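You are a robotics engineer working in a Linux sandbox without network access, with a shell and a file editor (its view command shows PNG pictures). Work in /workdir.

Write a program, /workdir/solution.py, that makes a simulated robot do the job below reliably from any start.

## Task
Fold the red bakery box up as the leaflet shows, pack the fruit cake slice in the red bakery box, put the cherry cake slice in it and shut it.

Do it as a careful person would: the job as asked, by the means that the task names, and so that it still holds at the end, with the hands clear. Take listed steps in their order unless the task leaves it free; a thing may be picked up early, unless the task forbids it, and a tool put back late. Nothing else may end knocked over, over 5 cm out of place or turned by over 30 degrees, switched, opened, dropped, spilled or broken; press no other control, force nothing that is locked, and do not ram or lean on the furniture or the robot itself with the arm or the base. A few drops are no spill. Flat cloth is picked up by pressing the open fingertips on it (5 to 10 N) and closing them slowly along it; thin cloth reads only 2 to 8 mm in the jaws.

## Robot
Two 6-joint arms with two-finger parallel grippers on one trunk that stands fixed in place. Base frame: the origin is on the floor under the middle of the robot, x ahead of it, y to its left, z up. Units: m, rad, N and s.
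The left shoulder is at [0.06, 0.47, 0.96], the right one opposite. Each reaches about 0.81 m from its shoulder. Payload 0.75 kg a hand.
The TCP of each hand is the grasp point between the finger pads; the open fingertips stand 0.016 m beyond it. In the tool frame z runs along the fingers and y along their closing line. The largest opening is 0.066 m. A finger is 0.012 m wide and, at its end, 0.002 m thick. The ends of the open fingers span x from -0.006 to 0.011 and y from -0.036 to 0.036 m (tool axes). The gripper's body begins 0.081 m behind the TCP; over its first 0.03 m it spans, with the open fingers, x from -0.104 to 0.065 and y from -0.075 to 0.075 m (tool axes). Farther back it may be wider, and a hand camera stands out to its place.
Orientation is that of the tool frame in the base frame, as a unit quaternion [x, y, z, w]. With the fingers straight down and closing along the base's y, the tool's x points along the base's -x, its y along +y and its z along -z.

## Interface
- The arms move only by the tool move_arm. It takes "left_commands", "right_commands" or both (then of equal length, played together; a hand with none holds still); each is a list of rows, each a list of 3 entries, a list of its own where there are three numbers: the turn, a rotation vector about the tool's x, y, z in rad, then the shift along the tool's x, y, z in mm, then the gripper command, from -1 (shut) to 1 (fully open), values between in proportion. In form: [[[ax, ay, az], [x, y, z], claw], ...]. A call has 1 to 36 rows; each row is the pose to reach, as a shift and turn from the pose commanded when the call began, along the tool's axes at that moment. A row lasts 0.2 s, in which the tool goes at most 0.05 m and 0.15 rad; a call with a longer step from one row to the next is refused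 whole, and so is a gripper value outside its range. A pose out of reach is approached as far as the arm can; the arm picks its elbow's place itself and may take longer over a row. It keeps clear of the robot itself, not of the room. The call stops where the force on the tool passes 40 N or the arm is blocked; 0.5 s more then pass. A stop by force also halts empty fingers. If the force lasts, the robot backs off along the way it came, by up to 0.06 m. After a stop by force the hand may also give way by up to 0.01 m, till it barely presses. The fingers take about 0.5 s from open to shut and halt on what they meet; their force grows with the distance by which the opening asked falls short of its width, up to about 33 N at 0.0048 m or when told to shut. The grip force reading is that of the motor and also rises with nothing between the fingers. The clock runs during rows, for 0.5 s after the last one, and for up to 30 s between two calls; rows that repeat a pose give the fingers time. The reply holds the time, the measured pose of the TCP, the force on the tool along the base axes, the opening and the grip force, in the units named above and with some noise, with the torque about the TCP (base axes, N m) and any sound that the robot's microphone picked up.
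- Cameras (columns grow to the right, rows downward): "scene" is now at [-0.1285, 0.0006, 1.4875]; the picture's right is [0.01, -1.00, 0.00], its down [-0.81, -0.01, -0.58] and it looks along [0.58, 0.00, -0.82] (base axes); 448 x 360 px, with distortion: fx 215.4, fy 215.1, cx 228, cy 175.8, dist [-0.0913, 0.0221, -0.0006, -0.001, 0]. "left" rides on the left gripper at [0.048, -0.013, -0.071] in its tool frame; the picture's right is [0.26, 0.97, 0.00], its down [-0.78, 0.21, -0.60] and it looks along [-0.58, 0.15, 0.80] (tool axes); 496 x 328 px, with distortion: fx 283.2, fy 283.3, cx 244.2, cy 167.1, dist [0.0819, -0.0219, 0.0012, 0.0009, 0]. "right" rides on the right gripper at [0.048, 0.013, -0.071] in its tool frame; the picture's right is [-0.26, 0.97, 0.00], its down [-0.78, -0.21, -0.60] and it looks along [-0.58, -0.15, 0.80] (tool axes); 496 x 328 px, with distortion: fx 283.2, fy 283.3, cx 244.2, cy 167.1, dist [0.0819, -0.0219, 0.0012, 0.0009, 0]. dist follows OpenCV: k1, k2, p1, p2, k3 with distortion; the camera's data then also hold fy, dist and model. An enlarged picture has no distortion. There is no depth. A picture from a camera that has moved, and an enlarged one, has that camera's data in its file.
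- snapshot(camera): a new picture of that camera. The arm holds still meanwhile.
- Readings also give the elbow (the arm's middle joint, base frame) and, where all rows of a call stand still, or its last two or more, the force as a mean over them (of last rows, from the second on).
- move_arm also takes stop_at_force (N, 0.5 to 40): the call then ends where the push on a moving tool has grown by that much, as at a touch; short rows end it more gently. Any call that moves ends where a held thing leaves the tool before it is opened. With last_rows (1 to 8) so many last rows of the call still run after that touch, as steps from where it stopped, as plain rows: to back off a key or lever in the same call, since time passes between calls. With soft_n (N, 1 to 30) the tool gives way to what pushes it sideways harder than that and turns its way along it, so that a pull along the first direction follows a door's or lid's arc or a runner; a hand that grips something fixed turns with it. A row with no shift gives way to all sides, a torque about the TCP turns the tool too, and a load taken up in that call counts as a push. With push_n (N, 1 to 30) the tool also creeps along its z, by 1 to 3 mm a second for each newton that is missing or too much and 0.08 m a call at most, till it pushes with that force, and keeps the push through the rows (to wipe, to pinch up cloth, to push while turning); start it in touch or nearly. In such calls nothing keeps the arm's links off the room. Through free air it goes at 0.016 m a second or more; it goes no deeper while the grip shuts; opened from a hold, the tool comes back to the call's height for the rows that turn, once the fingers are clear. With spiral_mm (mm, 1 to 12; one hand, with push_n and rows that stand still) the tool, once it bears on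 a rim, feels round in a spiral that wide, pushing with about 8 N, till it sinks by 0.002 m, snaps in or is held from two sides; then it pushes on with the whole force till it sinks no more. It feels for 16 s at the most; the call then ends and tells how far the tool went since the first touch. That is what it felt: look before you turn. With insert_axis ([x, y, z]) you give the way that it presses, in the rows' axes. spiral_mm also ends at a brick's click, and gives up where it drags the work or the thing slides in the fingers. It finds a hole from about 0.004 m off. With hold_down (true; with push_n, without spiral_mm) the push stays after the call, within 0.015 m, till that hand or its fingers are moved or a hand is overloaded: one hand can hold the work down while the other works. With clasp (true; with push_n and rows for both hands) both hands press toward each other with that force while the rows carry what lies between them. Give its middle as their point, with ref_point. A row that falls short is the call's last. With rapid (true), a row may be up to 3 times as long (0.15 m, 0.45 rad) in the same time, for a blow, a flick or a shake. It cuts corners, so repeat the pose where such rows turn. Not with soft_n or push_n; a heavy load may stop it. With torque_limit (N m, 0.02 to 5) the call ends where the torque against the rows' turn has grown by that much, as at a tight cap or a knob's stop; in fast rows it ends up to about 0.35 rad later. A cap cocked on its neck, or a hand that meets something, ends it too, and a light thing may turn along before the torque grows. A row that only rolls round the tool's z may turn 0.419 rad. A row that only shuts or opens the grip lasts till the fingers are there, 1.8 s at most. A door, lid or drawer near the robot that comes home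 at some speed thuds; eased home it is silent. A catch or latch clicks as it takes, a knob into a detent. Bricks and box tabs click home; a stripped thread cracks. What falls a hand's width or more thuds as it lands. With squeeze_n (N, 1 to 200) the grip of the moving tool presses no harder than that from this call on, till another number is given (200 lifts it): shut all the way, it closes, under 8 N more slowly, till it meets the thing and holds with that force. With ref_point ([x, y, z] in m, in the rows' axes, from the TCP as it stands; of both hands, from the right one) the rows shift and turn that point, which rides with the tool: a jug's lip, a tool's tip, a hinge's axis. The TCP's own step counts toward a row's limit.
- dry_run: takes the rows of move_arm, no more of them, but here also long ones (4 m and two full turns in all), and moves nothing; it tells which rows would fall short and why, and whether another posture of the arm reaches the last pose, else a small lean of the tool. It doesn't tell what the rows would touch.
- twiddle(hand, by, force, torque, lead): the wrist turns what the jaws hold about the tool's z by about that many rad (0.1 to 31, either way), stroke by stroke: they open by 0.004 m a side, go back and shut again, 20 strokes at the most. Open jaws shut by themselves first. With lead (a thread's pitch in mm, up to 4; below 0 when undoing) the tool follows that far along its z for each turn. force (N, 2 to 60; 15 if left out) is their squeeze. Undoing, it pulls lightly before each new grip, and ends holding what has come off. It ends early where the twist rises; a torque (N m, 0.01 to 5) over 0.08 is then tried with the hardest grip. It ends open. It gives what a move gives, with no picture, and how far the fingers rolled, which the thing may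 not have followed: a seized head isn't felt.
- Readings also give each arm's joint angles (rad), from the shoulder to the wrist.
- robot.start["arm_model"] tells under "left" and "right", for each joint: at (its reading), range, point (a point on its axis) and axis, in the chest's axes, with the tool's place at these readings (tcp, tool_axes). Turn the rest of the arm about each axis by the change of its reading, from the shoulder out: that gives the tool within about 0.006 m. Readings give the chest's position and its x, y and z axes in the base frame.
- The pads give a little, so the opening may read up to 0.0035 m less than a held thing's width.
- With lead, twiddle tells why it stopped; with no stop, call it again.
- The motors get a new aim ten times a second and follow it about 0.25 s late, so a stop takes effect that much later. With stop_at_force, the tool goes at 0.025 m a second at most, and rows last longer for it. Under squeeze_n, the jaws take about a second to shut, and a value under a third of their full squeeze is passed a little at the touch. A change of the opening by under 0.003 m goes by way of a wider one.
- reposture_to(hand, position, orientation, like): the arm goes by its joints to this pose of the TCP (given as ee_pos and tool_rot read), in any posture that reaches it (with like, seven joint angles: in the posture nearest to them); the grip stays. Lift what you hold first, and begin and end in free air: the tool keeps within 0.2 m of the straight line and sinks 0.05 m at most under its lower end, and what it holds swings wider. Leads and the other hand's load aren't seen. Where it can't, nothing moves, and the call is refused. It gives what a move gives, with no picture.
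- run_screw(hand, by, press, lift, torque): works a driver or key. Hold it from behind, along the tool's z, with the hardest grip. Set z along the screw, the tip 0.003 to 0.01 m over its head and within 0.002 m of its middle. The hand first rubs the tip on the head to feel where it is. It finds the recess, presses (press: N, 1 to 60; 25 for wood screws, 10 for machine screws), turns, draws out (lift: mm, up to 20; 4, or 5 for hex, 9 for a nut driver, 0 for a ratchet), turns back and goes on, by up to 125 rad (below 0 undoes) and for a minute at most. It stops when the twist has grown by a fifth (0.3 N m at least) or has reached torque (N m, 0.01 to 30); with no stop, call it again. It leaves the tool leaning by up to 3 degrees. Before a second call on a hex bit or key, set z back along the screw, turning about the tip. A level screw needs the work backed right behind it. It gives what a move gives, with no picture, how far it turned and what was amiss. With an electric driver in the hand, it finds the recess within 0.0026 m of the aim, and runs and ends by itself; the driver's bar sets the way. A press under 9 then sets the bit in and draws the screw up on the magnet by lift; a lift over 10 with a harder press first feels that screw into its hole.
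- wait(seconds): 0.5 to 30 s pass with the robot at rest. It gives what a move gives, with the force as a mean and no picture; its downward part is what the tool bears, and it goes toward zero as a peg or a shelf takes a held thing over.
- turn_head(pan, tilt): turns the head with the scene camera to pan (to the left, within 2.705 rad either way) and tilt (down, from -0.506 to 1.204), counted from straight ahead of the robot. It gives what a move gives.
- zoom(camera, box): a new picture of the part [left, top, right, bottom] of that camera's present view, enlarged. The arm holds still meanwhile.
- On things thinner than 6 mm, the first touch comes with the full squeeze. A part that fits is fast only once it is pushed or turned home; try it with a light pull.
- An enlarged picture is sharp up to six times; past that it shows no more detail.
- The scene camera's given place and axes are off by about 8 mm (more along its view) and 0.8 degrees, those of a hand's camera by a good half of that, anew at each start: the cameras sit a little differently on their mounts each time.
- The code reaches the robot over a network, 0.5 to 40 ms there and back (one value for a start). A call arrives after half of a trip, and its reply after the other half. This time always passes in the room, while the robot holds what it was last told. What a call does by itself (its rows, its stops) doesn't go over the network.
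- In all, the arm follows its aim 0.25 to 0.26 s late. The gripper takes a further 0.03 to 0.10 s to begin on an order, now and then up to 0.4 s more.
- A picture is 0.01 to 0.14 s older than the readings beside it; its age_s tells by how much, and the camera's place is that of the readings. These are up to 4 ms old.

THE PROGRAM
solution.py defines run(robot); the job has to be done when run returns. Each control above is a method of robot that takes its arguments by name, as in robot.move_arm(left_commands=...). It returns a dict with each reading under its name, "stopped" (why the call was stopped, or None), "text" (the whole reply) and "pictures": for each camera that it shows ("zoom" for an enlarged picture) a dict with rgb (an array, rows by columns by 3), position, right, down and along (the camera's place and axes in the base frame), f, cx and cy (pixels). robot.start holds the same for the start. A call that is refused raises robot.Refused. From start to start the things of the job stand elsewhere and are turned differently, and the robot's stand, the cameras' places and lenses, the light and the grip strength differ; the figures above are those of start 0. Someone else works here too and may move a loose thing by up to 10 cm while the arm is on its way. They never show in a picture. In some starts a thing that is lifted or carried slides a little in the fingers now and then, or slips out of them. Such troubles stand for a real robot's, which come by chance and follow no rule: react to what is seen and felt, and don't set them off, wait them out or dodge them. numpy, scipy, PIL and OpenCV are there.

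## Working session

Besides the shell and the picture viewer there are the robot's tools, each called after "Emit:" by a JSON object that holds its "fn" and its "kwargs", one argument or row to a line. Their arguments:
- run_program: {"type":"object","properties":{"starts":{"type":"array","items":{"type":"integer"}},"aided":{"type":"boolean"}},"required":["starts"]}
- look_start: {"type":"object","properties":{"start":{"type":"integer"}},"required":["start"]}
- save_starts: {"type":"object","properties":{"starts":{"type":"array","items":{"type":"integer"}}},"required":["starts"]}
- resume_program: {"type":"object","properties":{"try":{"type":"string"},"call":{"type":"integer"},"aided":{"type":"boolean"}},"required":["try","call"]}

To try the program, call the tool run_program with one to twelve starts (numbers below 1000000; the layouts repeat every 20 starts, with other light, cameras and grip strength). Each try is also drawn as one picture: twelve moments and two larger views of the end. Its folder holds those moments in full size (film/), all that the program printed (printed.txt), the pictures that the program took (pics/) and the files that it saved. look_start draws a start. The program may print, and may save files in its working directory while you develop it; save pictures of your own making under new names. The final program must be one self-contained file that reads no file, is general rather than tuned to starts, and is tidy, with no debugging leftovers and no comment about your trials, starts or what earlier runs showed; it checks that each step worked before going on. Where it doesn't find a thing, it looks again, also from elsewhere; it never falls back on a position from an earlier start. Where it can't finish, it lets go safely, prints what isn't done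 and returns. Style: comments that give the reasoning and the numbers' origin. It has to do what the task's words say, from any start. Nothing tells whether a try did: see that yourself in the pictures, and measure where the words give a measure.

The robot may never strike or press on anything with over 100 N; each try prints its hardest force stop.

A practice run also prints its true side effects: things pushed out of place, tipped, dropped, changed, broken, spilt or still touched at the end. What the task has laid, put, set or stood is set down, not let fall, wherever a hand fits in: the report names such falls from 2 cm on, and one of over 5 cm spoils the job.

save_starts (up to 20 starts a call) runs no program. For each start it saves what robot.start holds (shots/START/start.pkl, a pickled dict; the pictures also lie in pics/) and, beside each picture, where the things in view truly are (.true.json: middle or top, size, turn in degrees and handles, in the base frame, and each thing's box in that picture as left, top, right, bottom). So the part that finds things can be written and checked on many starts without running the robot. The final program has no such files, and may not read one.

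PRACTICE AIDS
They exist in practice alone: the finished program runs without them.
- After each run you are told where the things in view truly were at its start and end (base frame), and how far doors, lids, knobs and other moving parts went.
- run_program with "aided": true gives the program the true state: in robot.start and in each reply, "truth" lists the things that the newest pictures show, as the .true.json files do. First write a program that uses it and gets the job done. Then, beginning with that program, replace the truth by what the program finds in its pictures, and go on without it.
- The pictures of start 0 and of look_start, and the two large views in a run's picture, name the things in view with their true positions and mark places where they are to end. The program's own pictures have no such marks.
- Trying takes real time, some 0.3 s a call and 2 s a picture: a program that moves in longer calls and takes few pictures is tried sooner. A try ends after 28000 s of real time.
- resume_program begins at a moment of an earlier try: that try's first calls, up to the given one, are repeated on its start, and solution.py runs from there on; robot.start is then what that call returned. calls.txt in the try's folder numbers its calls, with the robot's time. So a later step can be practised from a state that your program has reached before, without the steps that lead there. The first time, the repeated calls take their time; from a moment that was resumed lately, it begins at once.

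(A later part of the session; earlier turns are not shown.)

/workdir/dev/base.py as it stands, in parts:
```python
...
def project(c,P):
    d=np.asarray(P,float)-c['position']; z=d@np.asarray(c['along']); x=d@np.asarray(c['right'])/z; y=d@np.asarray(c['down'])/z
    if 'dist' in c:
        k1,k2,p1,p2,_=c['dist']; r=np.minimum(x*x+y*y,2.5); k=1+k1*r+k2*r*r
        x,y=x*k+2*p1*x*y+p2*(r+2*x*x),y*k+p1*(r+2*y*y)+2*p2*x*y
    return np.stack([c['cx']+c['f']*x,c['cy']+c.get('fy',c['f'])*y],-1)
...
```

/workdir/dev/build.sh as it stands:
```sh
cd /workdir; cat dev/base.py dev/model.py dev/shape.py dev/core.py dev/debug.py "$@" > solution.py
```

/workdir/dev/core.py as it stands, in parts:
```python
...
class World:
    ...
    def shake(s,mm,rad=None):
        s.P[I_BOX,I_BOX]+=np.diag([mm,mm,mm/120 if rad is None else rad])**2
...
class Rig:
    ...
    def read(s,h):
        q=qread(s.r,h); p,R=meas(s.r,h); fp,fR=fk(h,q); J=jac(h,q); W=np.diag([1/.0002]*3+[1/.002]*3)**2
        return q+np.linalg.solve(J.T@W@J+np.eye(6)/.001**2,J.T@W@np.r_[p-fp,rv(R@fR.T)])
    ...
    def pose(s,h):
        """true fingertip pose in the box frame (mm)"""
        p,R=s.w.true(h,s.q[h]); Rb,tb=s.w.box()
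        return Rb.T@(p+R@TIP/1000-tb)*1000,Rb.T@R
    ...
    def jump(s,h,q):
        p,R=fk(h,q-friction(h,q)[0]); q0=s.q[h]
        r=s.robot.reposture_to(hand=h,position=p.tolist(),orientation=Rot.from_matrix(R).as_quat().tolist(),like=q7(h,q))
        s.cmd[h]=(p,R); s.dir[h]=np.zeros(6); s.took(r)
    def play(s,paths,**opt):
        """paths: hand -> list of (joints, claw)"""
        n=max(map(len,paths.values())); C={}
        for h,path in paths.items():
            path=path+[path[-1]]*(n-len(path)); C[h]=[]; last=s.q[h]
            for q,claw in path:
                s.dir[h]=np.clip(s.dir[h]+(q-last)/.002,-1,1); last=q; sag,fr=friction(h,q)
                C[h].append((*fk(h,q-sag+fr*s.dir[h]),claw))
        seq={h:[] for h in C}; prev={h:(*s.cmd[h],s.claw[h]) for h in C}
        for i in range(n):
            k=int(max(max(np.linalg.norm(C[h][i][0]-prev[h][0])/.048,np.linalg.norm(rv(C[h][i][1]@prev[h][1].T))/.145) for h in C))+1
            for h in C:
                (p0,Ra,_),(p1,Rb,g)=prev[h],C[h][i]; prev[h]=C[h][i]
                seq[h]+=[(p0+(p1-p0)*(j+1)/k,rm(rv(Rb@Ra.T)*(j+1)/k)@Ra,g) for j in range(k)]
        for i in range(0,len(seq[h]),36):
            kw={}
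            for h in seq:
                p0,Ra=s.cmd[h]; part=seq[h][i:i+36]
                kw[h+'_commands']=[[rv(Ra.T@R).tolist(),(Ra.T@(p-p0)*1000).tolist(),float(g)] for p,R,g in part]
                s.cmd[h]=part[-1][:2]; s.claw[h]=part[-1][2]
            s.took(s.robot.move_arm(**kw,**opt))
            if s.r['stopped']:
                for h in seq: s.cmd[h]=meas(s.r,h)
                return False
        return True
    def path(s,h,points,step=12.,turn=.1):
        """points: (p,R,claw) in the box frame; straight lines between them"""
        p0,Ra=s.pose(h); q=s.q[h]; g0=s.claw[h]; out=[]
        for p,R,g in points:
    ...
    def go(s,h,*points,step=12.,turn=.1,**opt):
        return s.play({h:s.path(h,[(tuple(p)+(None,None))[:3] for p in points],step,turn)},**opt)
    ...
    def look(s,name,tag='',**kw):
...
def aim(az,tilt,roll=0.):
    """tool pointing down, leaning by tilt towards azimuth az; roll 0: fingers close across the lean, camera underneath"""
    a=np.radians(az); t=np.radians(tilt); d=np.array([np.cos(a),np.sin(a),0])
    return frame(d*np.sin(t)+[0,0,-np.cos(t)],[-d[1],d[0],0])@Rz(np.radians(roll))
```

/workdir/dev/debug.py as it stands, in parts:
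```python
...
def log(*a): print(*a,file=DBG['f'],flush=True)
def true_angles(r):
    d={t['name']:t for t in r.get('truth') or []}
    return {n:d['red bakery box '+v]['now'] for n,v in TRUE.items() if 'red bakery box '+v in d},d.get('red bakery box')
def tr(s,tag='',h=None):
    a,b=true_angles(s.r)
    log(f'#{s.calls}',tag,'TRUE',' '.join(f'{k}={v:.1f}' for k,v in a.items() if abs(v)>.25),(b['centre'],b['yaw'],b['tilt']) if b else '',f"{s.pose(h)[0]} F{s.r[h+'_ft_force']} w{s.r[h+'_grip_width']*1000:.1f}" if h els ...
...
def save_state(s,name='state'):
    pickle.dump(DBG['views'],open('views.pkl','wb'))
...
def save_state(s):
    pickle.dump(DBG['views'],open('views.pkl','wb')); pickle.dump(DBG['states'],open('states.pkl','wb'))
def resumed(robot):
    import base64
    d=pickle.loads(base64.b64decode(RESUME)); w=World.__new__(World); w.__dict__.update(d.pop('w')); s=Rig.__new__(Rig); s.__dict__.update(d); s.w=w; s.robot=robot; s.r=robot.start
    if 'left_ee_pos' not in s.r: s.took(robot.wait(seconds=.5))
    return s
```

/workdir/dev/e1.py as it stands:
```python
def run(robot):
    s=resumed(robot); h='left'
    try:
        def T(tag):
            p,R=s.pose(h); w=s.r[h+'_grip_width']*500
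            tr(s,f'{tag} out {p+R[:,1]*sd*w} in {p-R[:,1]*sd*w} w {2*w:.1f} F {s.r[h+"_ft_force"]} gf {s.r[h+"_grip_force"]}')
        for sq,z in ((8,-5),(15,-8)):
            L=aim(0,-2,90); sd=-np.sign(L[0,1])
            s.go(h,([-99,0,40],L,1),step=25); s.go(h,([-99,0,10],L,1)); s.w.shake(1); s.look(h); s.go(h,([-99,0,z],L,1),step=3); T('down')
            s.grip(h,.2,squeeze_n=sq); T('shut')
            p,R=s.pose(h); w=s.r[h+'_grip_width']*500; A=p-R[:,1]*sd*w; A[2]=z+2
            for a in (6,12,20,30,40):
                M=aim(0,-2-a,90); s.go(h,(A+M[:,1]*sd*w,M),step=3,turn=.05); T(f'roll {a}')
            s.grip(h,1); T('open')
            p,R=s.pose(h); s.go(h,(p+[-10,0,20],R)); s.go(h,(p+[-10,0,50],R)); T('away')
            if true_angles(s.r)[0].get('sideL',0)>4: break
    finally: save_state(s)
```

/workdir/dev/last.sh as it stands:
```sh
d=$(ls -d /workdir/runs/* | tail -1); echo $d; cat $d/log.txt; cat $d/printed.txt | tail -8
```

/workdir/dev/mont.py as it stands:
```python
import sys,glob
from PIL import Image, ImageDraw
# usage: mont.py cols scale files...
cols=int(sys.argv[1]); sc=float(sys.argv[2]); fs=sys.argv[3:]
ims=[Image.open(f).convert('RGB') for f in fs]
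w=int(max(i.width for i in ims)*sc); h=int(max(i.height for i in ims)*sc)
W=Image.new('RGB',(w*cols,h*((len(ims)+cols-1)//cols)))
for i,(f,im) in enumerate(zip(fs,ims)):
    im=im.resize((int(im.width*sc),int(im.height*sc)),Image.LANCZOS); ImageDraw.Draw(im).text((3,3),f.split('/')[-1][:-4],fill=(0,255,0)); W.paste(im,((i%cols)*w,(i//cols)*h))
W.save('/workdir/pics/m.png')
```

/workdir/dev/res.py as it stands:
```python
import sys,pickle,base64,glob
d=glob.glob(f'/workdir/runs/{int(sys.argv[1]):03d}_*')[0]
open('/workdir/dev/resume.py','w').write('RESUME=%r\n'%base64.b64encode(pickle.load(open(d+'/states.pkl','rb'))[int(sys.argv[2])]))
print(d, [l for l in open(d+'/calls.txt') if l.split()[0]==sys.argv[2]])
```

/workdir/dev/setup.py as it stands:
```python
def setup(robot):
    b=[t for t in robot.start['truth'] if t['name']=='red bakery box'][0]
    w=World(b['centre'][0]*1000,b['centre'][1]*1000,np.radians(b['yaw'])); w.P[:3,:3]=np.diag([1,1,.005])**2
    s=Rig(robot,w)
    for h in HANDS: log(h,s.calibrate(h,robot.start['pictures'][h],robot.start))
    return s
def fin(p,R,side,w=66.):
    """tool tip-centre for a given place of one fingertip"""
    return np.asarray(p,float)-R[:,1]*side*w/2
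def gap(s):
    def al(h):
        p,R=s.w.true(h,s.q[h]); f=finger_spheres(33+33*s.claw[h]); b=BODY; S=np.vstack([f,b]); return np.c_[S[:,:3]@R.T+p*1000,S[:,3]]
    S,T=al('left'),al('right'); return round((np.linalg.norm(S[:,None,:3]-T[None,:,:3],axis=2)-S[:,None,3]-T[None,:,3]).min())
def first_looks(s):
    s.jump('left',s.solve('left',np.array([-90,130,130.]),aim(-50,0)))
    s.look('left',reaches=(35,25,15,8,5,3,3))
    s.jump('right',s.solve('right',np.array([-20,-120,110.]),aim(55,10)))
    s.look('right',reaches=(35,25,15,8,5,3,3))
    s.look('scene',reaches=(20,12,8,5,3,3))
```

Emit:
{"fn": "resume_program", "kwargs": {
  "try": "013_start4",
  "call": 5,
  "aided": true
}}

```text
start 4: the program crashed; ended at 21 s after 8 calls; force stops 3, the hardest at 40 N; side effects: none; picture: runs/015_start4/film.png
truly, at the start (base frame, m): red bakery box middle [0.422, -0.005, 0.741], turned -5.0 degrees; fruit cake slice middle [0.386, -0.314, 0.76], turned -114.0 degrees; red bakery box inside top [0.422, -0.003, 0.743], turned -5.0 degrees; cherry cake slice middle [0.466, -0.356, 0.76], turned -121.0 degrees; serving board middle [0.426, -0.335, 0.745], turned -117.0 degrees; red bakery box left back ear middle [0.329, 0.103, 0.741], turned to 0.0 degrees (shut 90.0, open 0.0); red bakery box left side middle [0.32, 0.004, 0.741], turned to -0.0 degrees (shut 90.0, open 0.0); red bakery box inner wall middle [0.408, -0.161, 0.741], turned to 0.0 degrees (shut 90.0, open 0.0); red bakery box back wall middle [0.431, 0.094, 0.741], turned to -0.0 degrees (shut 90.0, open 0.0); red bakery box wall top middle [0.411, -0.133, 0.741], turned to -0.0 degrees (shut 90.0, open 0.0); red bakery box left lid wing middle [0.349, 0.2, 0.741],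 turned to 0.0 degrees (shut 90.0, open 0.0); red bakery box left front ear middle [0.312, -0.096, 0.741], turned to -0.0 degrees (shut 90.0, open 0.0); red bakery box front wall middle [0.413, -0.104, 0.741], turned to -0.0 degrees (shut 90.0, open 0.0); red bakery box lid middle [0.439, 0.189, 0.741], turned to 0.0 degrees (shut 90.0, open 0.0); red bakery box right front ear middle [0.515, -0.114, 0.741], turned to -0.0 degrees (shut 90.0, open 0.0); red bakery box right back ear middle [0.533, 0.085, 0.741], turned to 0.0 degrees (shut 90.0, open 0.0)
truly, at the end (base frame, m): red bakery box middle [0.422, -0.005, 0.741], turned -5.0 degrees; fruit cake slice middle [0.386, -0.314, 0.76], turned -114.0 degrees; red bakery box inside top [0.422, -0.003, 0.743], turned -5.0 degrees; cherry cake slice middle [0.466, -0.356, 0.76], turned -121.0 degrees; red bakery box left side middle [0.32, 0.004, 0.741], turned to -0.0 degrees (shut 90.0, open 0.0); red bakery box left front ear middle [0.312, -0.096, 0.741], turned to -0.0 degrees (shut 90.0, open 0.0); red bakery box inner wall middle [0.408, -0.161, 0.741], turned to 0.0 degrees (shut 90.0, open 0.0); red bakery box front wall middle [0.413, -0.104, 0.741], turned to -0.0 degrees (shut 90.0, open 0.0); red bakery box wall top middle [0.411, -0.133, 0.741], turned to -0.0 degrees (shut 90.0, open 0.0); red bakery box left back ear middle [0.329, 0.103, 0.741], turned to 0.0 degrees (shut 90.0, open 0.0); red bakery box back wall middle [0.431, 0.094, 0.741], turned to -0.0 degrees (shut 90.0, open 0.0); red bakery box right front ear middle [0.515, -0.114, 0.741], turned to -0.0 degrees (shut 90.0, open 0.0); red bakery box right side middle [0.524, -0.014, 0.741], turned to -0.0 degrees (shut 90.0, open 0.0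); serving board middle [0.426, -0.335, 0.745], turned -117.0 degrees; red bakery box left lid wing middle [0.349, 0.2, 0.741], turned to 0.0 degrees (shut 90.0, open 0.0); red bakery box right back ear middle [0.533, 0.085, 0.741], turned to 0.0 degrees (shut 90.0, open 0.0)
truly, parts that move: red bakery box left back ear turns from 90 (shut) to 0 (open) degrees: 0 at the start, 0 to 0 on the way, 0 at the end; red bakery box left side turns from 90 (shut) to 0 (open) degrees: -0 at the start, -0 to -0 on the way, -0 at the end; red bakery box inner wall turns from 90 (shut) to 0 (open) degrees: 0 at the start, 0 to 0 on the way, 0 at the end; red bakery box back wall turns from 90 (shut) to 0 (open) degrees: -0 at the start, -0 to -0 on the way, -0 at the end; red bakery box wall top turns from 90 (shut) to 0 (open) degrees: -0 at the start, -0 to -0 on the way, -0 at the end; red bakery box left lid wing turns from 90 (shut) to 0 (open) degrees: 0 at the start, 0 to 0 on the way, 0 at the end; red bakery box left front ear turns from 90 (shut) to 0 (open) degrees: -0 at the start, -0 to -0 on the way, -0 at the end; red bakery box front wall turns from 90 (shut) to 0 (open) degrees: -0 at the start, -0 to -0 on the way, -0 at the end
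Traceback (most recent call last):
  File "solution.py", line 430, in run
    M=aim(0,-2-a,90); s.go(h,(A+M[:,1]*sd*w,M),step=3,turn=.05); T(f'roll {a}')
                      ~~~~^^^^^^^^^^^^^^^^^^^^^^^^^^^^^^^^^^^^^
  File "solution.py", line 346, in go
    return s.play({h:s.path(h,[(tuple(p)+(None,None))[:3] for p in points],step,turn)},**opt)
                     ~~~~~~^^^^^^^^^^^^^^^^^^^^^^^^^^^^^^^^^^^^^^^^^^^^^^^^^^^^^^^^^^
  File "solution.py", line 342, in path
    q=s.solve(h,p0+(p-p0)*t,rm(w*t)@Ra,q); out.append((q,g0+(g-g0)*t))
  File "solution.py", line 304, in solve
    if q is None or (q<QLO+.02).any() or (q>QHI-.02).any() or q[2]<.3: raise Stuck(f'{h} hand cannot reach {p} {q}')
                                                                       ^^^^^^^^^^^^^^^^^^^^^^^^^^^^^^^^^^^^^^^^^^^^^
<run_path>.Stuck: left hand cannot reach [-97.  -21.8  21.7] [-1.   1.2  0.5 -0.4  1.6  0.7]
```

```bash
sh /workdir/dev/last.sh
```

```text
/workdir/runs/015_start4
!! stopped in row 7 (left hand): the force on the tool passed its limit at 40 N (the readings are from after the stop) (hand on the other arm); the commanded pose is now the measured one
#8 v1 left  (135, 135, 1.1) box [421.7  -5.3] -4.9  ([0.422, -0.005, 0.741], -5.0, 0)
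#9 down out [-126.4   -7.9   16.8] in [-60.7  -7.4  16.4] w 65.7 F [-10.1, 16.9, 3.8] gf 0.1 TRUE  ([0.422, -0.005, 0.741], -5.0, 0) 
#10 shut out [-114.   -11.    15.9] in [-71.9 -10.9  15.9] w 42.1 F [4.5, -6.6, 2.5] gf 0.2 TRUE  ([0.422, -0.005, 0.741], -5.0, 0) 
#11 roll 6 out [-112.9  -20.1   26.3] in [-72.9 -21.9  21.9] w 40.3 F [-19.5, 28.1, 4.7] gf 0.2 TRUE  ([0.422, -0.005, 0.741], -5.0, 0) 
!! stopped in row 9 (left hand): the force on the tool passed its limit at 40 N (the readings are from after the stop) (hand on the other arm); the commanded pose is now the measured one
#12 roll 12 out [-116.3  -21.6   30.7] in [-77.  -25.3  22.2] w 40.3 F [10.2, -16.3, -1.4] gf 0.0 TRUE  ([0.422, -0.005, 0.741], -5.0, 0) 
!! stopped in row 9 (left hand): the force on the tool passed its limit at 40 N (the readings are from after the stop) (hand on the other arm); the commanded pose is now the measured one
#13 roll 20 out [-116.7  -22.    31. ] in [-79.3 -24.8  16.3] w 40.3 F [14.6, -21.5, -1.8] gf 0.1 TRUE  ([0.422, -0.005, 0.741], -5.0, 0) 
    return s.play({h:s.path(h,[(tuple(p)+(None,None))[:3] for p in points],step,turn)},**opt)
                     ~~~~~~^^^^^^^^^^^^^^^^^^^^^^^^^^^^^^^^^^^^^^^^^^^^^^^^^^^^^^^^^^
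  File "solution.py", line 342, in path
    q=s.solve(h,p0+(p-p0)*t,rm(w*t)@Ra,q); out.append((q,g0+(g-g0)*t))
  File "solution.py", line 304, in solve
    if q is None or (q<QLO+.02).any() or (q>QHI-.02).any() or q[2]<.3: raise Stuck(f'{h} hand cannot reach {p} {q}')
                                                                       ^^^^^^^^^^^^^^^^^^^^^^^^^^^^^^^^^^^^^^^^^^^^^
<run_path>.Stuck: left hand cannot reach [-97.  -21.8  21.7] [-1.   1.2  0.5 -0.4  1.6  0.7]
```

```bash
cd /workdir; sed -i "s/^        for sq,z in/        s.go('right',([0,-300,150],None),step=40)\n        for sq,z in/" dev/e1.py; sh dev/build.sh dev/setup.py dev/resume.py dev/e1.py
```

```text
(no output)
```

Emit:
{"fn": "resume_program", "kwargs": {
  "try": "013_start4",
  "call": 5,
  "aided": true
}}

```text
start 4: the program crashed; ended at 16 s after 9 calls; force stops 0; side effects: sb box is still touched; picture: runs/016_start4/film.png
truly, at the start (base frame, m): red bakery box middle [0.422, -0.005, 0.741], turned -5.0 degrees; fruit cake slice middle [0.386, -0.314, 0.76], turned -114.0 degrees; red bakery box inside top [0.422, -0.003, 0.743], turned -5.0 degrees; cherry cake slice middle [0.466, -0.356, 0.76], turned -121.0 degrees; serving board middle [0.426, -0.335, 0.745], turned -117.0 degrees; red bakery box left back ear middle [0.329, 0.103, 0.741], turned to 0.0 degrees (shut 90.0, open 0.0); red bakery box left side middle [0.32, 0.004, 0.741], turned to -0.0 degrees (shut 90.0, open 0.0); red bakery box inner wall middle [0.408, -0.161, 0.741], turned to 0.0 degrees (shut 90.0, open 0.0); red bakery box back wall middle [0.431, 0.094, 0.741], turned to -0.0 degrees (shut 90.0, open 0.0); red bakery box wall top middle [0.411, -0.133, 0.741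], turned to -0.0 degrees (shut 90.0, open 0.0); red bakery box left lid wing middle [0.349, 0.2, 0.741], turned to 0.0 degrees (shut 90.0, open 0.0); red bakery box left front ear middle [0.312, -0.096, 0.741], turned to -0.0 degrees (shut 90.0, open 0.0); red bakery box front wall middle [0.413, -0.104, 0.741], turned to -0.0 degrees (shut 90.0, open 0.0); red bakery box lid middle [0.439, 0.189, 0.741], turned to 0.0 degrees (shut 90.0, open 0.0); red bakery box right front ear middle [0.515, -0.114, 0.741], turned to -0.0 degrees (shut 90.0, open 0.0); red bakery box right back ear middle [0.533, 0.085, 0.741], turned to 0.0 degrees (shut 90.0, open 0.0)
truly, at the end (base frame, m): red bakery box middle [0.417, -0.008, 0.741], turned -5.0 degrees; fruit cake slice middle [0.386, -0.314, 0.76], turned -114.0 degrees; red bakery box inside top [0.417, -0.006, 0.743], turned -5.0 degrees; cherry cake slice middle [0.466, -0.356, 0.76], turned -121.0 degrees; red bakery box left side middle [0.315, 0.002, 0.742], turned to 0.1 degrees (shut 90.0, open 0.0); red bakery box left front ear middle [0.306, -0.098, 0.742], turned to 0.0 degrees (shut 90.0, open 0.0); red bakery box left back ear middle [0.324, 0.1, 0.742], turned to 0.1 degrees (shut 90.0, open 0.0); red bakery box front wall middle [0.408, -0.107, 0.742], turned to 0.0 degrees (shut 90.0, open 0.0); red bakery box back wall middle [0.426, 0.092, 0.741], turned to 0.0 degrees (shut 90.0, open 0.0); red bakery box wall top middle [0.406, -0.136, 0.742], turned to -0.0 degrees (shut 90.0, open 0.0); serving board middle [0.426, -0.335, 0.745], turned -117.0 degrees; red bakery box inner wall middle [0.403, -0.164, 0.742], turned to -0.0 degrees (shut 90.0, open 0.0); red bakery box right side middle [0.519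, -0.017, 0.742], turned to 0.1 degrees (shut 90.0, open 0.0); red bakery box left lid wing middle [0.344, 0.197, 0.742], turned to 0.0 degrees (shut 90.0, open 0.0); red bakery box right front ear middle [0.51, -0.116, 0.742], turned to -0.0 degrees (shut 90.0, open 0.0); red bakery box right back ear middle [0.528, 0.082, 0.742], turned to 0.1 degrees (shut 90.0, open 0.0)
truly, parts that move: red bakery box left back ear turns from 90 (shut) to 0 (open) degrees: 0 at the start, 0 to 0.1 on the way, 0.1 at the end; red bakery box left side turns from 90 (shut) to 0 (open) degrees: -0 at the start, -0 to 0.1 on the way, 0.1 at the end; red bakery box inner wall turns from 90 (shut) to 0 (open) degrees: 0 at the start, 0 to 0 on the way, -0 at the end; red bakery box back wall turns from 90 (shut) to 0 (open) degrees: -0 at the start, -0 to -0 on the way, 0 at the end; red bakery box wall top turns from 90 (shut) to 0 (open) degrees: -0 at the start, -0 to -0 on the way, -0 at the end; red bakery box left lid wing turns from 90 (shut) to 0 (open) degrees: 0 at the start, 0 to 0 on the way, 0 at the end; red bakery box left front ear turns from 90 (shut) to 0 (open) degrees: -0 at the start, -0 to -0 on the way, 0 at the end; red bakery box front wall turns from 90 (shut) to 0 (open) degrees: -0 at the start, -0 to -0 on the way, 0 at the end
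Traceback (most recent call last):
  File "solution.py", line 431, in run
    M=aim(0,-2-a,90); s.go(h,(A+M[:,1]*sd*w,M),step=3,turn=.05); T(f'roll {a}')
                      ~~~~^^^^^^^^^^^^^^^^^^^^^^^^^^^^^^^^^^^^^
  File "solution.py", line 346, in go
    return s.play({h:s.path(h,[(tuple(p)+(None,None))[:3] for p in points],step,turn)},**opt)
                     ~~~~~~^^^^^^^^^^^^^^^^^^^^^^^^^^^^^^^^^^^^^^^^^^^^^^^^^^^^^^^^^^
  File "solution.py", line 342, in path
    q=s.solve(h,p0+(p-p0)*t,rm(w*t)@Ra,q); out.append((q,g0+(g-g0)*t))
  File "solution.py", line 304, in solve
    if q is None or (q<QLO+.02).any() or (q>QHI-.02).any() or q[2]<.3: raise Stuck(f'{h} hand cannot reach {p} {q}')
                                                                       ^^^^^^^^^^^^^^^^^^^^^^^^^^^^^^^^^^^^^^^^^^^^^
<run_path>.Stuck: left hand cannot reach [-87.9  -2.8  10.1] [-0.9  1.3  0.5 -0.4  1.7  0.7]
```

```bash
sh /workdir/dev/last.sh
```

```text
/workdir/runs/016_start4
#9 v1 left  (113, 113, 1.1) box [421.7  -5.3] -4.8  ([0.422, -0.005, 0.741], -5.0, 0)
#10 down out [-129.4   -2.5    5.8] in [-63.8  -2.    3.9] w 65.6 F [3.4, -3.3, 15.8] gf 0.1 TRUE  ([0.423, -0.006, 0.741], -5.0, 0) 
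#11 shut out [-114.    -2.     4.6] in [-69.   -1.9   4.1] w 45.0 F [-3.5, 10.3, 11.6] gf 1.2 TRUE  ([0.418, -0.006, 0.741], -5.0, 0) 
#12 roll 6 out [-109.    -2.6    9. ] in [-70.   -2.5   4.1] w 39.3 F [-14.5, 20.9, 9.2] gf 0.1 TRUE  ([0.417, -0.007, 0.741], -5.0, 0) 
#13 roll 12 out [-108.1   -2.9   13.1] in [-69.8  -2.9   3.7] w 39.4 F [-15.0, 22.5, 8.2] gf 0.1 TRUE  ([0.417, -0.008, 0.741], -5.0, 0) 
#14 roll 20 out [-105.9   -3.6   18.6] in [-69.4  -3.9   4.1] w 39.3 F [-2.1, 2.7, 7.5] gf 0.1 TRUE  ([0.417, -0.008, 0.741], -5.0, 0) 
    return s.play({h:s.path(h,[(tuple(p)+(None,None))[:3] for p in points],step,turn)},**opt)
                     ~~~~~~^^^^^^^^^^^^^^^^^^^^^^^^^^^^^^^^^^^^^^^^^^^^^^^^^^^^^^^^^^
  File "solution.py", line 342, in path
    q=s.solve(h,p0+(p-p0)*t,rm(w*t)@Ra,q); out.append((q,g0+(g-g0)*t))
  File "solution.py", line 304, in solve
    if q is None or (q<QLO+.02).any() or (q>QHI-.02).any() or q[2]<.3: raise Stuck(f'{h} hand cannot reach {p} {q}')
                                                                       ^^^^^^^^^^^^^^^^^^^^^^^^^^^^^^^^^^^^^^^^^^^^^
<run_path>.Stuck: left hand cannot reach [-87.9  -2.8  10.1] [-0.9  1.3  0.5 -0.4  1.7  0.7]
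```

```bash
cd /workdir; python dev/res.py 13 9; cat > dev/e1.py <<'E'
def run(robot):
    s=resumed(robot); h='left'
    try:
        s.go('right',([40,-30,-2],aim(100,35),-1),step=3); tr(s,'hold','right')
        for tilt,z,push in ((25,-5,14),(40,-6,16),(8,-4,14)):
            L=aim(0,tilt,90); sd=-np.sign(L[0,1]); log('variant',tilt,z,push)
            def to(x,z,**k): s.go('left',(fin([x,20,z],L,sd),L),**k); tr(s,f'{x:.0f},{z:.0f} gap {gap(s)} tip {s.pose("left")[0]+s.pose("left")[1][:,1]*sd*33} F {s.r["left_ft_force"]}')
            to(-134,40,step=25); to(-133,6,step=12); s.w.shake(3); s.look('left')
            to(-132,z,step=3)
            for p in ([-128+push/2,z],[-128+push,z],[-128+push,1],[-128+push,5],[-128+push,9],[-128+push,14]): to(*p,step=2)
            if true_angles(s.r)[0].get('sideL',0)>6: break
    finally: save_state(s)
E
sh dev/build.sh dev/setup.py dev/resume.py dev/e1.py
```

```text
/workdir/runs/013_start4 ['9 8.3 s move_arm\n']
```

Emit:
{"fn": "resume_program", "kwargs": {
  "try": "013_start4",
  "call": 9,
  "aided": true
}}

```text
start 4: the program ran to its end; ended at 79 s after 31 calls; force stops 0; side effects: sb box is still touched; picture: runs/017_start4/film.png
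truly, at the start (base frame, m): red bakery box middle [0.422, -0.005, 0.741], turned -5.0 degrees; fruit cake slice middle [0.386, -0.314, 0.76], turned -114.0 degrees; red bakery box inside top [0.422, -0.003, 0.743], turned -5.0 degrees; cherry cake slice middle [0.466, -0.356, 0.76], turned -121.0 degrees; serving board middle [0.426, -0.335, 0.745], turned -117.0 degrees; red bakery box left back ear middle [0.329, 0.103, 0.741], turned to 0.0 degrees (shut 90.0, open 0.0); red bakery box left side middle [0.32, 0.004, 0.741], turned to -0.0 degrees (shut 90.0, open 0.0); red bakery box inner wall middle [0.408, -0.161, 0.741], turned to 0.0 degrees (shut 90.0, open 0.0); red bakery box back wall middle [0.431, 0.094, 0.741], turned to -0.0 degrees (shut 90.0, open 0.0); red bakery box wall top middle [0.411, -0.133, 0.741], turned to -0.0 degrees (shut 90.0, open 0.0); red bakery box left lid wing middle [0.349, 0.2, 0.741], turned to 0.0 degrees (shut 90.0, open 0.0); red bakery box left front ear middle [0.312, -0.096, 0.741], turned to -0.0 degrees (shut 90.0, open 0.0); red bakery box front wall middle [0.413, -0.104, 0.741], turned to -0.0 degrees (shut 90.0, open 0.0); red bakery box lid middle [0.439, 0.189, 0.741], turned to 0.0 degrees (shut 90.0, open 0.0); red bakery box right front ear middle [0.515, -0.114, 0.741], turned to -0.0 degrees (shut 90.0, open 0.0); red bakery box right back ear middle [0.533, 0.085, 0.741], turned to 0.0 degrees (shut 90.0, open 0.0)
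truly, at the end (base frame, m): red bakery box middle [0.428, -0.002, 0.741], turned -7.0 degrees; fruit cake slice middle [0.386, -0.314, 0.76], turned -114.0 degrees; red bakery box inside top [0.428, 0.0, 0.743], turned -7.0 degrees; cherry cake slice middle [0.466, -0.356, 0.76], turned -121.0 degrees; red bakery box left side middle [0.326, 0.011, 0.741], turned to 0.0 degrees (shut 90.0, open 0.0); red bakery box right side middle [0.529, -0.015, 0.742], turned to 0.0 degrees (shut 90.0, open 0.0); red bakery box front wall middle [0.415, -0.101, 0.741], turned to 0.0 degrees (shut 90.0, open 0.0); red bakery box right front ear middle [0.516, -0.114, 0.742], turned to 0.0 degrees (shut 90.0, open 0.0); red bakery box left back ear middle [0.339, 0.11, 0.742], turned to 0.0 degrees (shut 90.0, open 0.0); red bakery box wall top middle [0.411, -0.129, 0.742], turned to -0.0 degrees (shut 90.0, open 0.0); red bakery box back wall middle [0.441, 0.097, 0.741], turned to 0.0 degrees (shut 90.0, open 0.0); red bakery box left front ear middle [0.314, -0.088, 0.742], turned to 0.0 degrees (shut 90.0, open 0.0); red bakery box inner wall middle [0.408, -0.158, 0.742], turned to -0.0 degrees (shut 90.0, open 0.0); red bakery box left lid wing middle [0.362, 0.206, 0.742], turned to 0.0 degrees (shut 90.0, open 0.0); red bakery box lid middle [0.453, 0.191, 0.742], turned to -0.0 degrees (shut 90.0, open 0.0); red bakery box lid flap middle [0.464, 0.28, 0.742], turned to -0.0 degrees (shut 90.0, open 0.0)
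truly, parts that move: red bakery box left back ear turns from 90 (shut) to 0 (open) degrees: 0 at the start, 0 to 0 on the way, 0 at the end; red bakery box left side turns from 90 (shut) to 0 (open) degrees: -0 at the start, -0 to -0 on the way, 0 at the end; red bakery box inner wall turns from 90 (shut) to 0 (open) degrees: 0 at the start, 0 to 0 on the way, -0 at the end; red bakery box back wall turns from 90 (shut) to 0 (open) degrees: -0 at the start, -0 to -0 on the way, 0 at the end; red bakery box wall top turns from 90 (shut) to 0 (open) degrees: -0 at the start, -0 to -0 on the way, -0 at the end; red bakery box left lid wing turns from 90 (shut) to 0 (open) degrees: 0 at the start, 0 to 0 on the way, 0 at the end; red bakery box left front ear turns from 90 (shut) to 0 (open) degrees: -0 at the start, -0 to -0 on the way, 0 at the end; red bakery box front wall turns from 90 (shut) to 0 (open) degrees: -0 at the start, -0 to -0 on the way, 0 at the end
```

```bash
sh /workdir/dev/last.sh
```

```text
/workdir/runs/017_start4
#10 hold TRUE  ([0.423, -0.004, 0.741], -5.0, 0) [ 42.7 -27.6   7.5] F[-0.6, -2.9, 12.3] w0.3
variant 25 -5 14
#11 -134,40 gap 90 tip [-134.2   20.6   39.4] F [-4.9, 15.2, 4.1] TRUE  ([0.423, -0.004, 0.741], -5.0, 0) 
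#12 -133,6 gap 86 tip [-134.5   18.5    7.1] F [-0.8, -2.8, 5.1] TRUE  ([0.423, -0.003, 0.741], -5.0, 0) 
#13 v1 left  (134, 134, 0.8) box [420.9  -5.2] -4.8  ([0.423, -0.003, 0.741], -5.0, 0)
#14 -132,-5 gap 84 tip [-131.4   19.9    1.7] F [-2.2, -3.3, 18.1] TRUE  ([0.423, -0.003, 0.741], -5.0, 0) 
#15 -121,-5 gap 77 tip [-126.4   14.     2. ] F [-9.6, 14.9, 12.5] TRUE  ([0.424, -0.003, 0.741], -5.0, 0) 
#16 -114,-5 gap 73 tip [-122.8    9.4    2.1] F [-14.6, 15.6, 12.4] TRUE  ([0.427, -0.002, 0.741], -7.0, 0) 
#17 -114,1 gap 74 tip [-122.4   12.4    2. ] F [-3.6, -11.5, 5.5] TRUE  ([0.428, -0.002, 0.741], -7.0, 0) 
#18 -114,5 gap 76 tip [-121.6   18.3    2.9] F [0.7, -16.0, -7.4] TRUE  ([0.428, -0.002, 0.741], -7.0, 0) 
#19 -114,9 gap 74 tip [-114.8   19.7    9.1] F [0.3, -1.8, -7.7] TRUE  ([0.428, -0.002, 0.741], -7.0, 0) 
#20 -114,14 gap 74 tip [-114.    19.4   14.5] F [7.1, -17.1, -7.3] TRUE  ([0.428, -0.002, 0.741], -7.0, 0) 
variant 40 -6 16
#21 -134,40 gap 102 tip [-133.7   18.5   41.2] F [4.6, -16.2, -7.8] TRUE  ([0.428, -0.002, 0.741], -7.0, 0) 
!! left hand out of reach, approached as far as the arm can: row 1 (row 1: the arm would meet the robot's body; short by 0.008 m and 0.017 rad)
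#22 -133,6 gap 103 tip [-133.4   20.2   35.8] F [-1.0, 5.0, 5.4] TRUE  ([0.428, -0.002, 0.741], -7.0, 0) 
#23 v2 left  (157, 158, 2.1) box [424.8  -4.5] -7.0  ([0.428, -0.002, 0.741], -7.0, 0)
#24 -132,-6 gap 104 tip [-133.3   19.9   24.3] F [-1.2, -4.0, 4.7] TRUE  ([0.428, -0.002, 0.741], -7.0, 0) 
#25 -120,-6 gap 95 tip [-121.3   19.2   23.8] F [-4.9, 12.4, 6.4] TRUE  ([0.428, -0.002, 0.741], -7.0, 0) 
#26 -112,-6 gap 89 tip [-113.1   18.7   24.6] F [-6.3, 13.7, 6.1] TRUE  ([0.428, -0.002, 0.741], -7.0, 0) 
#27 -112,1 gap 87 tip [-112.    16.3   32.5] F [-2.4, 3.0, 4.6] TRUE  ([0.428, -0.002, 0.741], -7.0, 0) 
#28 -112,5 gap 87 tip [-111.7   16.9   37.9] F [-2.8, 6.5, 5.0] TRUE  ([0.428, -0.002, 0.741], -7.0, 0) 
#29 -112,9 gap 87 tip [-111.1   16.4   42. ] F [-0.9, -2.9, 4.5] TRUE  ([0.428, -0.002, 0.741], -7.0, 0) 
#30 -112,14 gap 91 tip [-113.    20.4   44.2] F [-1.1, 2.1, 4.0] TRUE  ([0.428, -0.002, 0.741], -7.0, 0) 
variant 8 -4 14
#31 -134,40 gap 68 tip [-133.5   19.9   69.3] F [-8.8, 16.6, 1.2] TRUE  ([0.428, -0.002, 0.741], -7.0, 0) 
#32 -133,6 gap 65 tip [-133.3   18.    36.5] F [0.4, -2.4, 4.3] TRUE  ([0.428, -0.002, 0.741], -7.0, 0) 
#33 v3 left  (146, 146, 0.8) box [426.3  -3.3] -7.0  ([0.428, -0.002, 0.741], -7.0, 0)
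#34 -132,-4 gap 65 tip [-132.8   19.3   26.7] F [-1.3, 1.5, 5.5] TRUE  ([0.428, -0.002, 0.741], -7.0, 0) 
#35 -121,-4 gap 54 tip [-121.5   19.5   26. ] F [-8.6, 15.3, 4.2] TRUE  ([0.428, -0.002, 0.741], -7.0, 0) 
#36 -114,-4 gap 47 tip [-114.    19.1   27. ] F [-9.8, 15.7, 4.1] TRUE  ([0.428, -0.002, 0.741], -7.0, 0) 
#37 -114,1 gap 45 tip [-112.5   17.3   30.6] F [-0.5, -0.2, 3.7] TRUE  ([0.428, -0.002, 0.741], -7.0, 0) 
#38 -114,5 gap 48 tip [-116.2   22.    28.9] F [-1.0, 1.5, 1.4] TRUE  ([0.428, -0.002, 0.741], -7.0, 0) 
#39 -114,9 gap 46 tip [-114.6   20.9   34.9] F [-6.6, 11.4, 1.1] TRUE  ([0.428, -0.002, 0.741], -7.0, 0) 
#40 -114,14 gap 47 tip [-116.6   22.8   36.6] F [1.2, -3.4, 0.7] TRUE  ([0.428, -0.002, 0.741], -7.0, 0) 
```

```bash
cd /workdir; python - <<'E'
s=open('dev/core.py').read()
s=s.replace("""                return False
        return True""","""                return False
            if 'out of reach' in s.r['text']:
                for h in seq: s.jump(h,s.q[h])
                return False
        return True""")
open('dev/core.py','w').write(s)
E
cat >> dev/setup.py <<'E'
def zoom_tip(s,h,P,k=45):
    c=s.robot.start['pictures'][h] if 'pictures' in s.robot.start and h in s.robot.start['pictures'] else dict(f=283.2,cx=244.2,cy=167.1)
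    u,v=project({**s.w.mount[h],'f':283.2,'cx':244.2,'cy':167.1},P); u=np.clip(u,k,495-k); v=np.clip(v,k*.7,327-k*.7)
    s.robot.zoom(camera=h,box=[int(u-k),int(v-k*.7),int(u+k),int(v+k*.7)]); s.calls+=1
E
cat > dev/e1.py <<'E'
def run(robot):
    s=resumed(robot); h='left'
    try:
        s.go('right',([20,0,20],aim(100,35),-1)); s.go('right',([20,0,-2],aim(100,35),-1),step=3); tr(s,'hold','right')
        for tilt,z,push in ((25,-3,10),(0,-3,10),(-7,-3,10)):
            L=aim(0,tilt,90); sd=-np.sign(L[0,1]); log('variant',tilt,z,push)
            def to(x,z,**k): s.go('left',(fin([x,0,z],L,sd),L),**k); tr(s,f'{x:.0f},{z:.0f} tip {s.pose("left")[0]+s.pose("left")[1][:,1]*sd*33} F {s.r["left_ft_force"]}')
            to(-134,40,step=25); to(-133,6,step=12); s.w.shake(3); s.look('left')
            to(-132,z,step=3)
            for i,p in enumerate(([-128+push,z],[-128+push,3],[-128+push,5],[-128+push,6.5],[-128+push,8],[-128+push,10],[-128+push,13])):
                to(*p,step=2)
                if i in (0,2,3): zoom_tip(s,h,[3.3,sd*33,16])
            if true_angles(s.r)[0].get('sideL',0)>8: break
    finally: save_state(s)
E
sh dev/build.sh dev/setup.py dev/resume.py dev/e1.py
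```

```text
(no output)
```

Emit:
{"fn": "resume_program", "kwargs": {
  "try": "013_start4",
  "call": 9,
  "aided": true
}}

```text
start 4: the program ran to its end; ended at 57 s after 44 calls; force stops 0; side effects: sb box is still touched; picture: runs/018_start4/film.png
truly, at the start (base frame, m): red bakery box middle [0.422, -0.005, 0.741], turned -5.0 degrees; fruit cake slice middle [0.386, -0.314, 0.76], turned -114.0 degrees; red bakery box inside top [0.422, -0.003, 0.743], turned -5.0 degrees; cherry cake slice middle [0.466, -0.356, 0.76], turned -121.0 degrees; serving board middle [0.426, -0.335, 0.745], turned -117.0 degrees; red bakery box left back ear middle [0.329, 0.103, 0.741], turned to 0.0 degrees (shut 90.0, open 0.0); red bakery box left side middle [0.32, 0.004, 0.741], turned to -0.0 degrees (shut 90.0, open 0.0); red bakery box inner wall middle [0.408, -0.161, 0.741], turned to 0.0 degrees (shut 90.0, open 0.0); red bakery box back wall middle [0.431, 0.094, 0.741], turned to -0.0 degrees (shut 90.0, open 0.0); red bakery box wall top middle [0.411, -0.133, 0.741], turned to -0.0 degrees (shut 90.0, open 0.0); red bakery box left lid wing middle [0.349, 0.2, 0.741], turned to 0.0 degrees (shut 90.0, open 0.0); red bakery box left front ear middle [0.312, -0.096, 0.741], turned to -0.0 degrees (shut 90.0, open 0.0); red bakery box front wall middle [0.413, -0.104, 0.741], turned to -0.0 degrees (shut 90.0, open 0.0); red bakery box lid middle [0.439, 0.189, 0.741], turned to 0.0 degrees (shut 90.0, open 0.0); red bakery box right front ear middle [0.515, -0.114, 0.741], turned to -0.0 degrees (shut 90.0, open 0.0); red bakery box right back ear middle [0.533, 0.085, 0.741], turned to 0.0 degrees (shut 90.0, open 0.0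)
truly, at the end (base frame, m): red bakery box middle [0.432, -0.004, 0.741], turned -3.0 degrees; fruit cake slice middle [0.386, -0.314, 0.76], turned -114.0 degrees; red bakery box inside top [0.432, -0.002, 0.743], turned -3.0 degrees; cherry cake slice middle [0.466, -0.356, 0.76], turned -121.0 degrees; red bakery box left side middle [0.33, 0.001, 0.742], turned to 0.1 degrees (shut 90.0, open 0.0); red bakery box right side middle [0.534, -0.009, 0.742], turned to 0.0 degrees (shut 90.0, open 0.0); red bakery box front wall middle [0.427, -0.104, 0.742], turned to 0.1 degrees (shut 90.0, open 0.0); red bakery box left front ear middle [0.325, -0.099, 0.742], turned to 0.0 degrees (shut 90.0, open 0.0); red bakery box left back ear middle [0.335, 0.1, 0.742], turned to 0.1 degrees (shut 90.0, open 0.0); red bakery box back wall middle [0.437, 0.096, 0.741], turned to 0.0 degrees (shut 90.0, open 0.0); red bakery box wall top middle [0.426, -0.133, 0.742], turned to 0.0 degrees (shut 90.0, open 0.0); red bakery box right front ear middle [0.529, -0.109, 0.742], turned to -0.0 degrees (shut 90.0, open 0.0); red bakery box right back ear middle [0.539, 0.09, 0.742], turned to 0.0 degrees (shut 90.0, open 0.0); red bakery box inner wall middle [0.425, -0.161, 0.742], turned to 0.0 degrees (shut 90.0, open 0.0); red bakery box lid middle [0.442, 0.19, 0.742], turned to -0.0 degrees (shut 90.0, open 0.0); red bakery box left lid wing middle [0.35, 0.198, 0.742], turned to 0.0 degrees (shut 90.0, open 0.0)
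truly, parts that move: red bakery box left back ear turns from 90 (shut) to 0 (open) degrees: 0 at the start, 0 to 0.1 on the way, 0.1 at the end; red bakery box left side turns from 90 (shut) to 0 (open) degrees: -0 at the start, -0 to 0.1 on the way, 0.1 at the end; red bakery box inner wall turns from 90 (shut) to 0 (open) degrees: 0 at the start, 0 to 0 on the way, 0 at the end; red bakery box back wall turns from 90 (shut) to 0 (open) degrees: -0 at the start, -0 to 0.1 on the way, 0 at the end; red bakery box wall top turns from 90 (shut) to 0 (open) degrees: -0 at the start, -0 to -0 on the way, 0 at the end; red bakery box left lid wing turns from 90 (shut) to 0 (open) degrees: 0 at the start, 0 to 0 on the way, 0 at the end; red bakery box left front ear turns from 90 (shut) to 0 (open) degrees: -0 at the start, -0 to -0 on the way, 0 at the end; red bakery box front wall turns from 90 (shut) to 0 (open) degrees: -0 at the start, -0 to 0.1 on the way, 0.1 at the end
```

```bash
sh /workdir/dev/last.sh; cd /workdir; d=$(ls -d runs/* | tail -1); python dev/mont.py 3 0.7 $d/pics/*zoom.png
```

```text
/workdir/runs/018_start4
#11 hold TRUE  ([0.424, -0.002, 0.741], -5.0, 0) [21.4  4.   7.6] F[-10.5, -11.6, 12.8] w0.3
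variant 25 -3 10
#12 -134,40 tip [-134.5    1.2   40.4] F [-6.2, 14.9, 3.8] TRUE  ([0.424, -0.002, 0.741], -5.0, 0) 
#13 -133,6 tip [-133.9    0.4    6.1] F [-4.8, 13.7, 5.6] TRUE  ([0.424, -0.002, 0.741], -5.0, 0) 
#14 v1 left  (117, 117, 0.8) box [421.9  -4.3] -5.0  ([0.424, -0.002, 0.741], -5.0, 0)
#15 -132,-3 tip [-132.5   -1.2    2. ] F [-1.0, -4.0, 17.2] TRUE  ([0.424, -0.001, 0.741], -5.0, 0) 
#16 -118,-3 tip [-124.8   -6.6    2. ] F [-12.0, 14.8, 10.0] TRUE  ([0.427, -0.001, 0.741], -5.0, 0) 
#18 -118,3 tip [-124.2   -2.5    2.5] F [1.8, -19.5, -8.7] TRUE  ([0.428, -0.001, 0.741], -5.0, 0) 
#19 -118,5 tip [-123.9   -1.2    3.9] F [-2.4, -7.3, -7.4] TRUE  ([0.428, -0.001, 0.741], -5.0, 0) 
#21 -118,6 tip [-117.9   -0.6    8. ] F [-0.2, 0.6, -9.0] TRUE  ([0.428, -0.001, 0.741], -5.0, 0) 
#23 -118,8 tip [-117.5    0.1    8.5] F [-2.3, 6.1, -5.8] TRUE  ([0.428, -0.001, 0.741], -5.0, 0) 
#24 -118,10 tip [-117.5   -0.    10. ] F [-1.4, 1.8, -8.8] TRUE  ([0.428, -0.001, 0.741], -5.0, 0) 
#25 -118,13 tip [-116.6   -1.4   13.9] F [3.9, -9.0, -8.3] TRUE  ([0.428, -0.001, 0.741], -5.0, 0) 
variant 0 -3 10
#26 -134,40 tip [-134.4    0.3   39.5] F [-10.4, 19.5, 1.1] TRUE  ([0.428, -0.001, 0.741], -5.0, 0) 
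#27 -133,6 tip [-133.4    0.1    6.6] F [-9.4, 15.7, 3.9] TRUE  ([0.428, -0.001, 0.741], -5.0, 0) 
#28 v2 left  (98, 98, 1.5) box [425.8  -3.3] -4.4  ([0.428, -0.001, 0.741], -5.0, 0)
#29 -132,-3 tip [-133.7   -2.9    4.5] F [-10.2, 14.0, 11.5] TRUE  ([0.428, -0.001, 0.741], -5.0, 0) 
#30 -118,-3 tip [-124.2   -6.7    4.5] F [-17.9, 22.1, 12.5] TRUE  ([0.429, -0.002, 0.741], -4.0, 0) 
#32 -118,3 tip [-124.3   -5.8    4.6] F [-5.4, 0.6, 6.6] TRUE  ([0.429, -0.002, 0.741], -4.0, 0) 
#33 -118,5 tip [-118.8    0.4    5.6] F [12.8, -21.7, -7.4] TRUE  ([0.429, -0.002, 0.741], -4.0, 0) 
#35 -118,6 tip [-118.6    0.5    5.8] F [4.6, -8.8, -7.2] TRUE  ([0.429, -0.002, 0.741], -4.0, 0) 
#37 -118,8 tip [-118.3    0.4    6.1] F [4.8, -9.9, -7.8] TRUE  ([0.429, -0.002, 0.741], -4.0, 0) 
#38 -118,10 tip [-117.8   -0.4    8.8] F [10.8, -17.4, -9.1] TRUE  ([0.429, -0.002, 0.741], -4.0, 0) 
#39 -118,13 tip [-117.8    0.1   13. ] F [9.3, -16.1, -7.4] TRUE  ([0.429, -0.002, 0.741], -4.0, 0) 
variant -7 -3 10
#40 -134,40 tip [-133.6   -1.1   41.6] F [-2.7, 3.7, -7.1] TRUE  ([0.429, -0.002, 0.741], -4.0, 0) 
#41 -133,6 tip [-133.8    0.1   12.3] F [-9.2, 13.8, 14.1] TRUE  ([0.429, -0.002, 0.741], -4.0, 0) 
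#42 v3 left  (108, 108, 0.5) box [426.5  -3.5] -4.1  ([0.429, -0.002, 0.741], -4.0, 0)
#43 -132,-3 tip [-131.1   -4.    11.9] F [-17.4, 24.1, 20.3] TRUE  ([0.43, -0.003, 0.741], -4.0, 0) 
#44 -118,-3 tip [-124.9   -8.5   12.2] F [-19.6, 21.2, 18.7] TRUE  ([0.432, -0.004, 0.741], -3.0, 0) 
#46 -118,3 tip [-124.9   -8.4   12.2] F [-0.3, -8.1, 16.6] TRUE  ([0.432, -0.004, 0.741], -3.0, 0) 
#47 -118,5 tip [-124.8   -8.4   12.3] F [5.6, -16.6, 15.6] TRUE  ([0.432, -0.004, 0.741], -3.0, 0) 
#49 -118,6 tip [-124.8   -8.2   12.2] F [5.7, -18.0, 14.4] TRUE  ([0.432, -0.004, 0.741], -3.0, 0) 
#51 -118,8 tip [-125.2   -7.    12.4] F [2.0, -14.6, 10.2] TRUE  ([0.432, -0.004, 0.741], -3.0, 0) 
#52 -118,10 tip [-125.3   -6.8   12.5] F [6.6, -19.1, 8.3] TRUE  ([0.432, -0.004, 0.741], -3.0, 0) 
#53 -118,13 tip [-122.4   -2.    13.5] F [2.2, -7.1, -1.3] TRUE  ([0.432, -0.004, 0.741], -3.0, 0) 
```

View /workdir/pics/m.png

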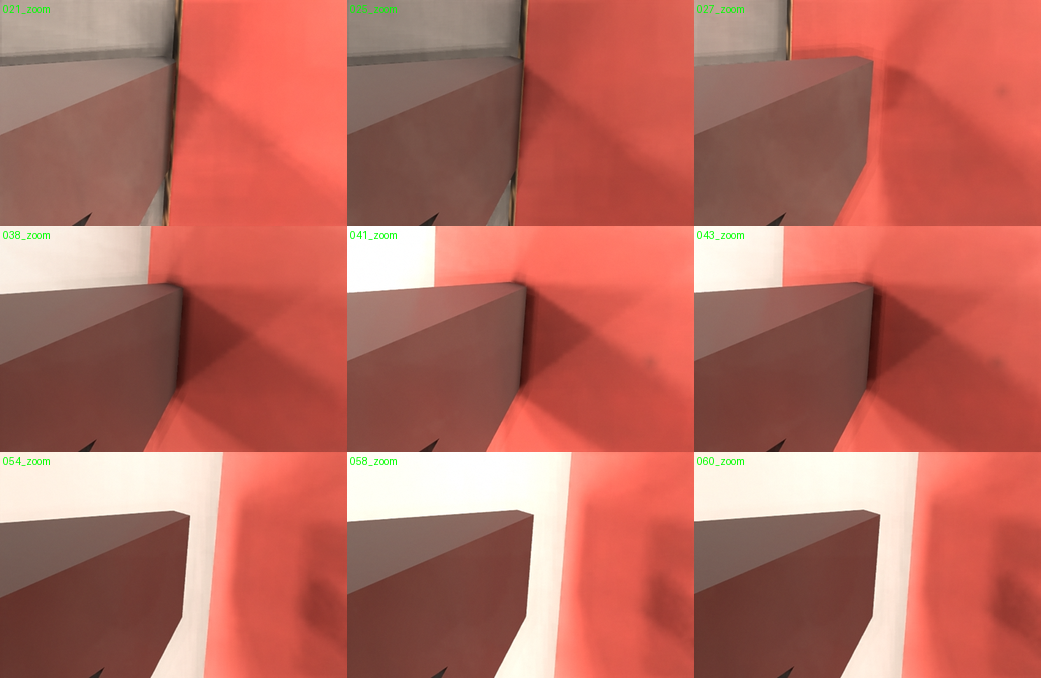

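```bash
cd /workdir; cat dev/sysid.py; ls runs/00[4-9]*/ runs/010* | head -60
```

```text
import sys; sys.path.insert(0,'/workdir/dev')
from base import *
np.set_printoptions(precision=2)
log=pickle.load(open(sys.argv[1],'rb'))
for h in SH:
    E=[];T=[];Q=[];DQ=[];QC=[]
    for i,(c,r) in enumerate(log):
        qm=qread(r,h); qm=ik(h,*meas(r,h),near=qm); qc=ik(h,*c[h],near=qm)
        E.append(qm-qc); T.append(jac(h,qm).T@np.r_[r[h+'_ft_force'],r[h+'_torque']]); Q.append(qm)
    E,T,Q=map(np.array,(E,T,Q)); DQ=np.vstack([np.zeros(6),np.diff(Q,axis=0)])
    G=np.array([[jac(h,q)[2,1],jac(h,q)[2,2],jac(h,q)[2,3],jac(h,q)[2,4],np.sin(q[1]+UPA)*UP,np.cos(q[1]+q[2]-np.pi/2)*FORE] for q in Q])
    print(h)
    for j in range(6):
        g={1:G[:,[1,4]],2:G[:,[1]],3:G[:,[2]],4:G[:,[3]]}.get(j,np.zeros((len(Q),0)))
        A=np.c_[T[:,j],np.ones(len(Q)),g]; x=np.linalg.lstsq(A,E[:,j],rcond=None)[0]
        m=np.abs(DQ[:,j])>0.004
        A2=np.c_[-np.sign(DQ[:,j]),np.ones(len(Q)),g][m]; y=np.linalg.lstsq(A2,E[m,j],rcond=None)[0]
        print(j,'Kp',1/x[0],x[1:]*1000,'res',np.std(A@x-E[:,j])*1000,'| fric',y*1000,'res',np.std(A2@y-E[m,j])*1000)
runs/004_start4/:
calls.txt
film
film.png
pics
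printed.txt
solution.py

runs/005_start10/:
calls.txt
film
film.png
log.pkl
pics
printed.txt
solution.py

runs/006_start4/:
calls.txt
film
film.png
log.pkl
pics
printed.txt
solution.py

runs/007_start4/:
calls.txt
film
film.png
log.pkl
pics
printed.txt
solution.py

runs/008_start4/:
calls.txt
film
film.png
log.txt
pics
printed.txt
solution.py
v001_left.jpg
v002_right.jpg
v003_scene.jpg
v004_right.jpg
v005_left.jpg
v006_scene.jpg
v007_scene.jpg
views.pkl

runs/009_start10/:
D.pkl
calls.txt
film
film.png
log.txt
pics
printed.txt
```

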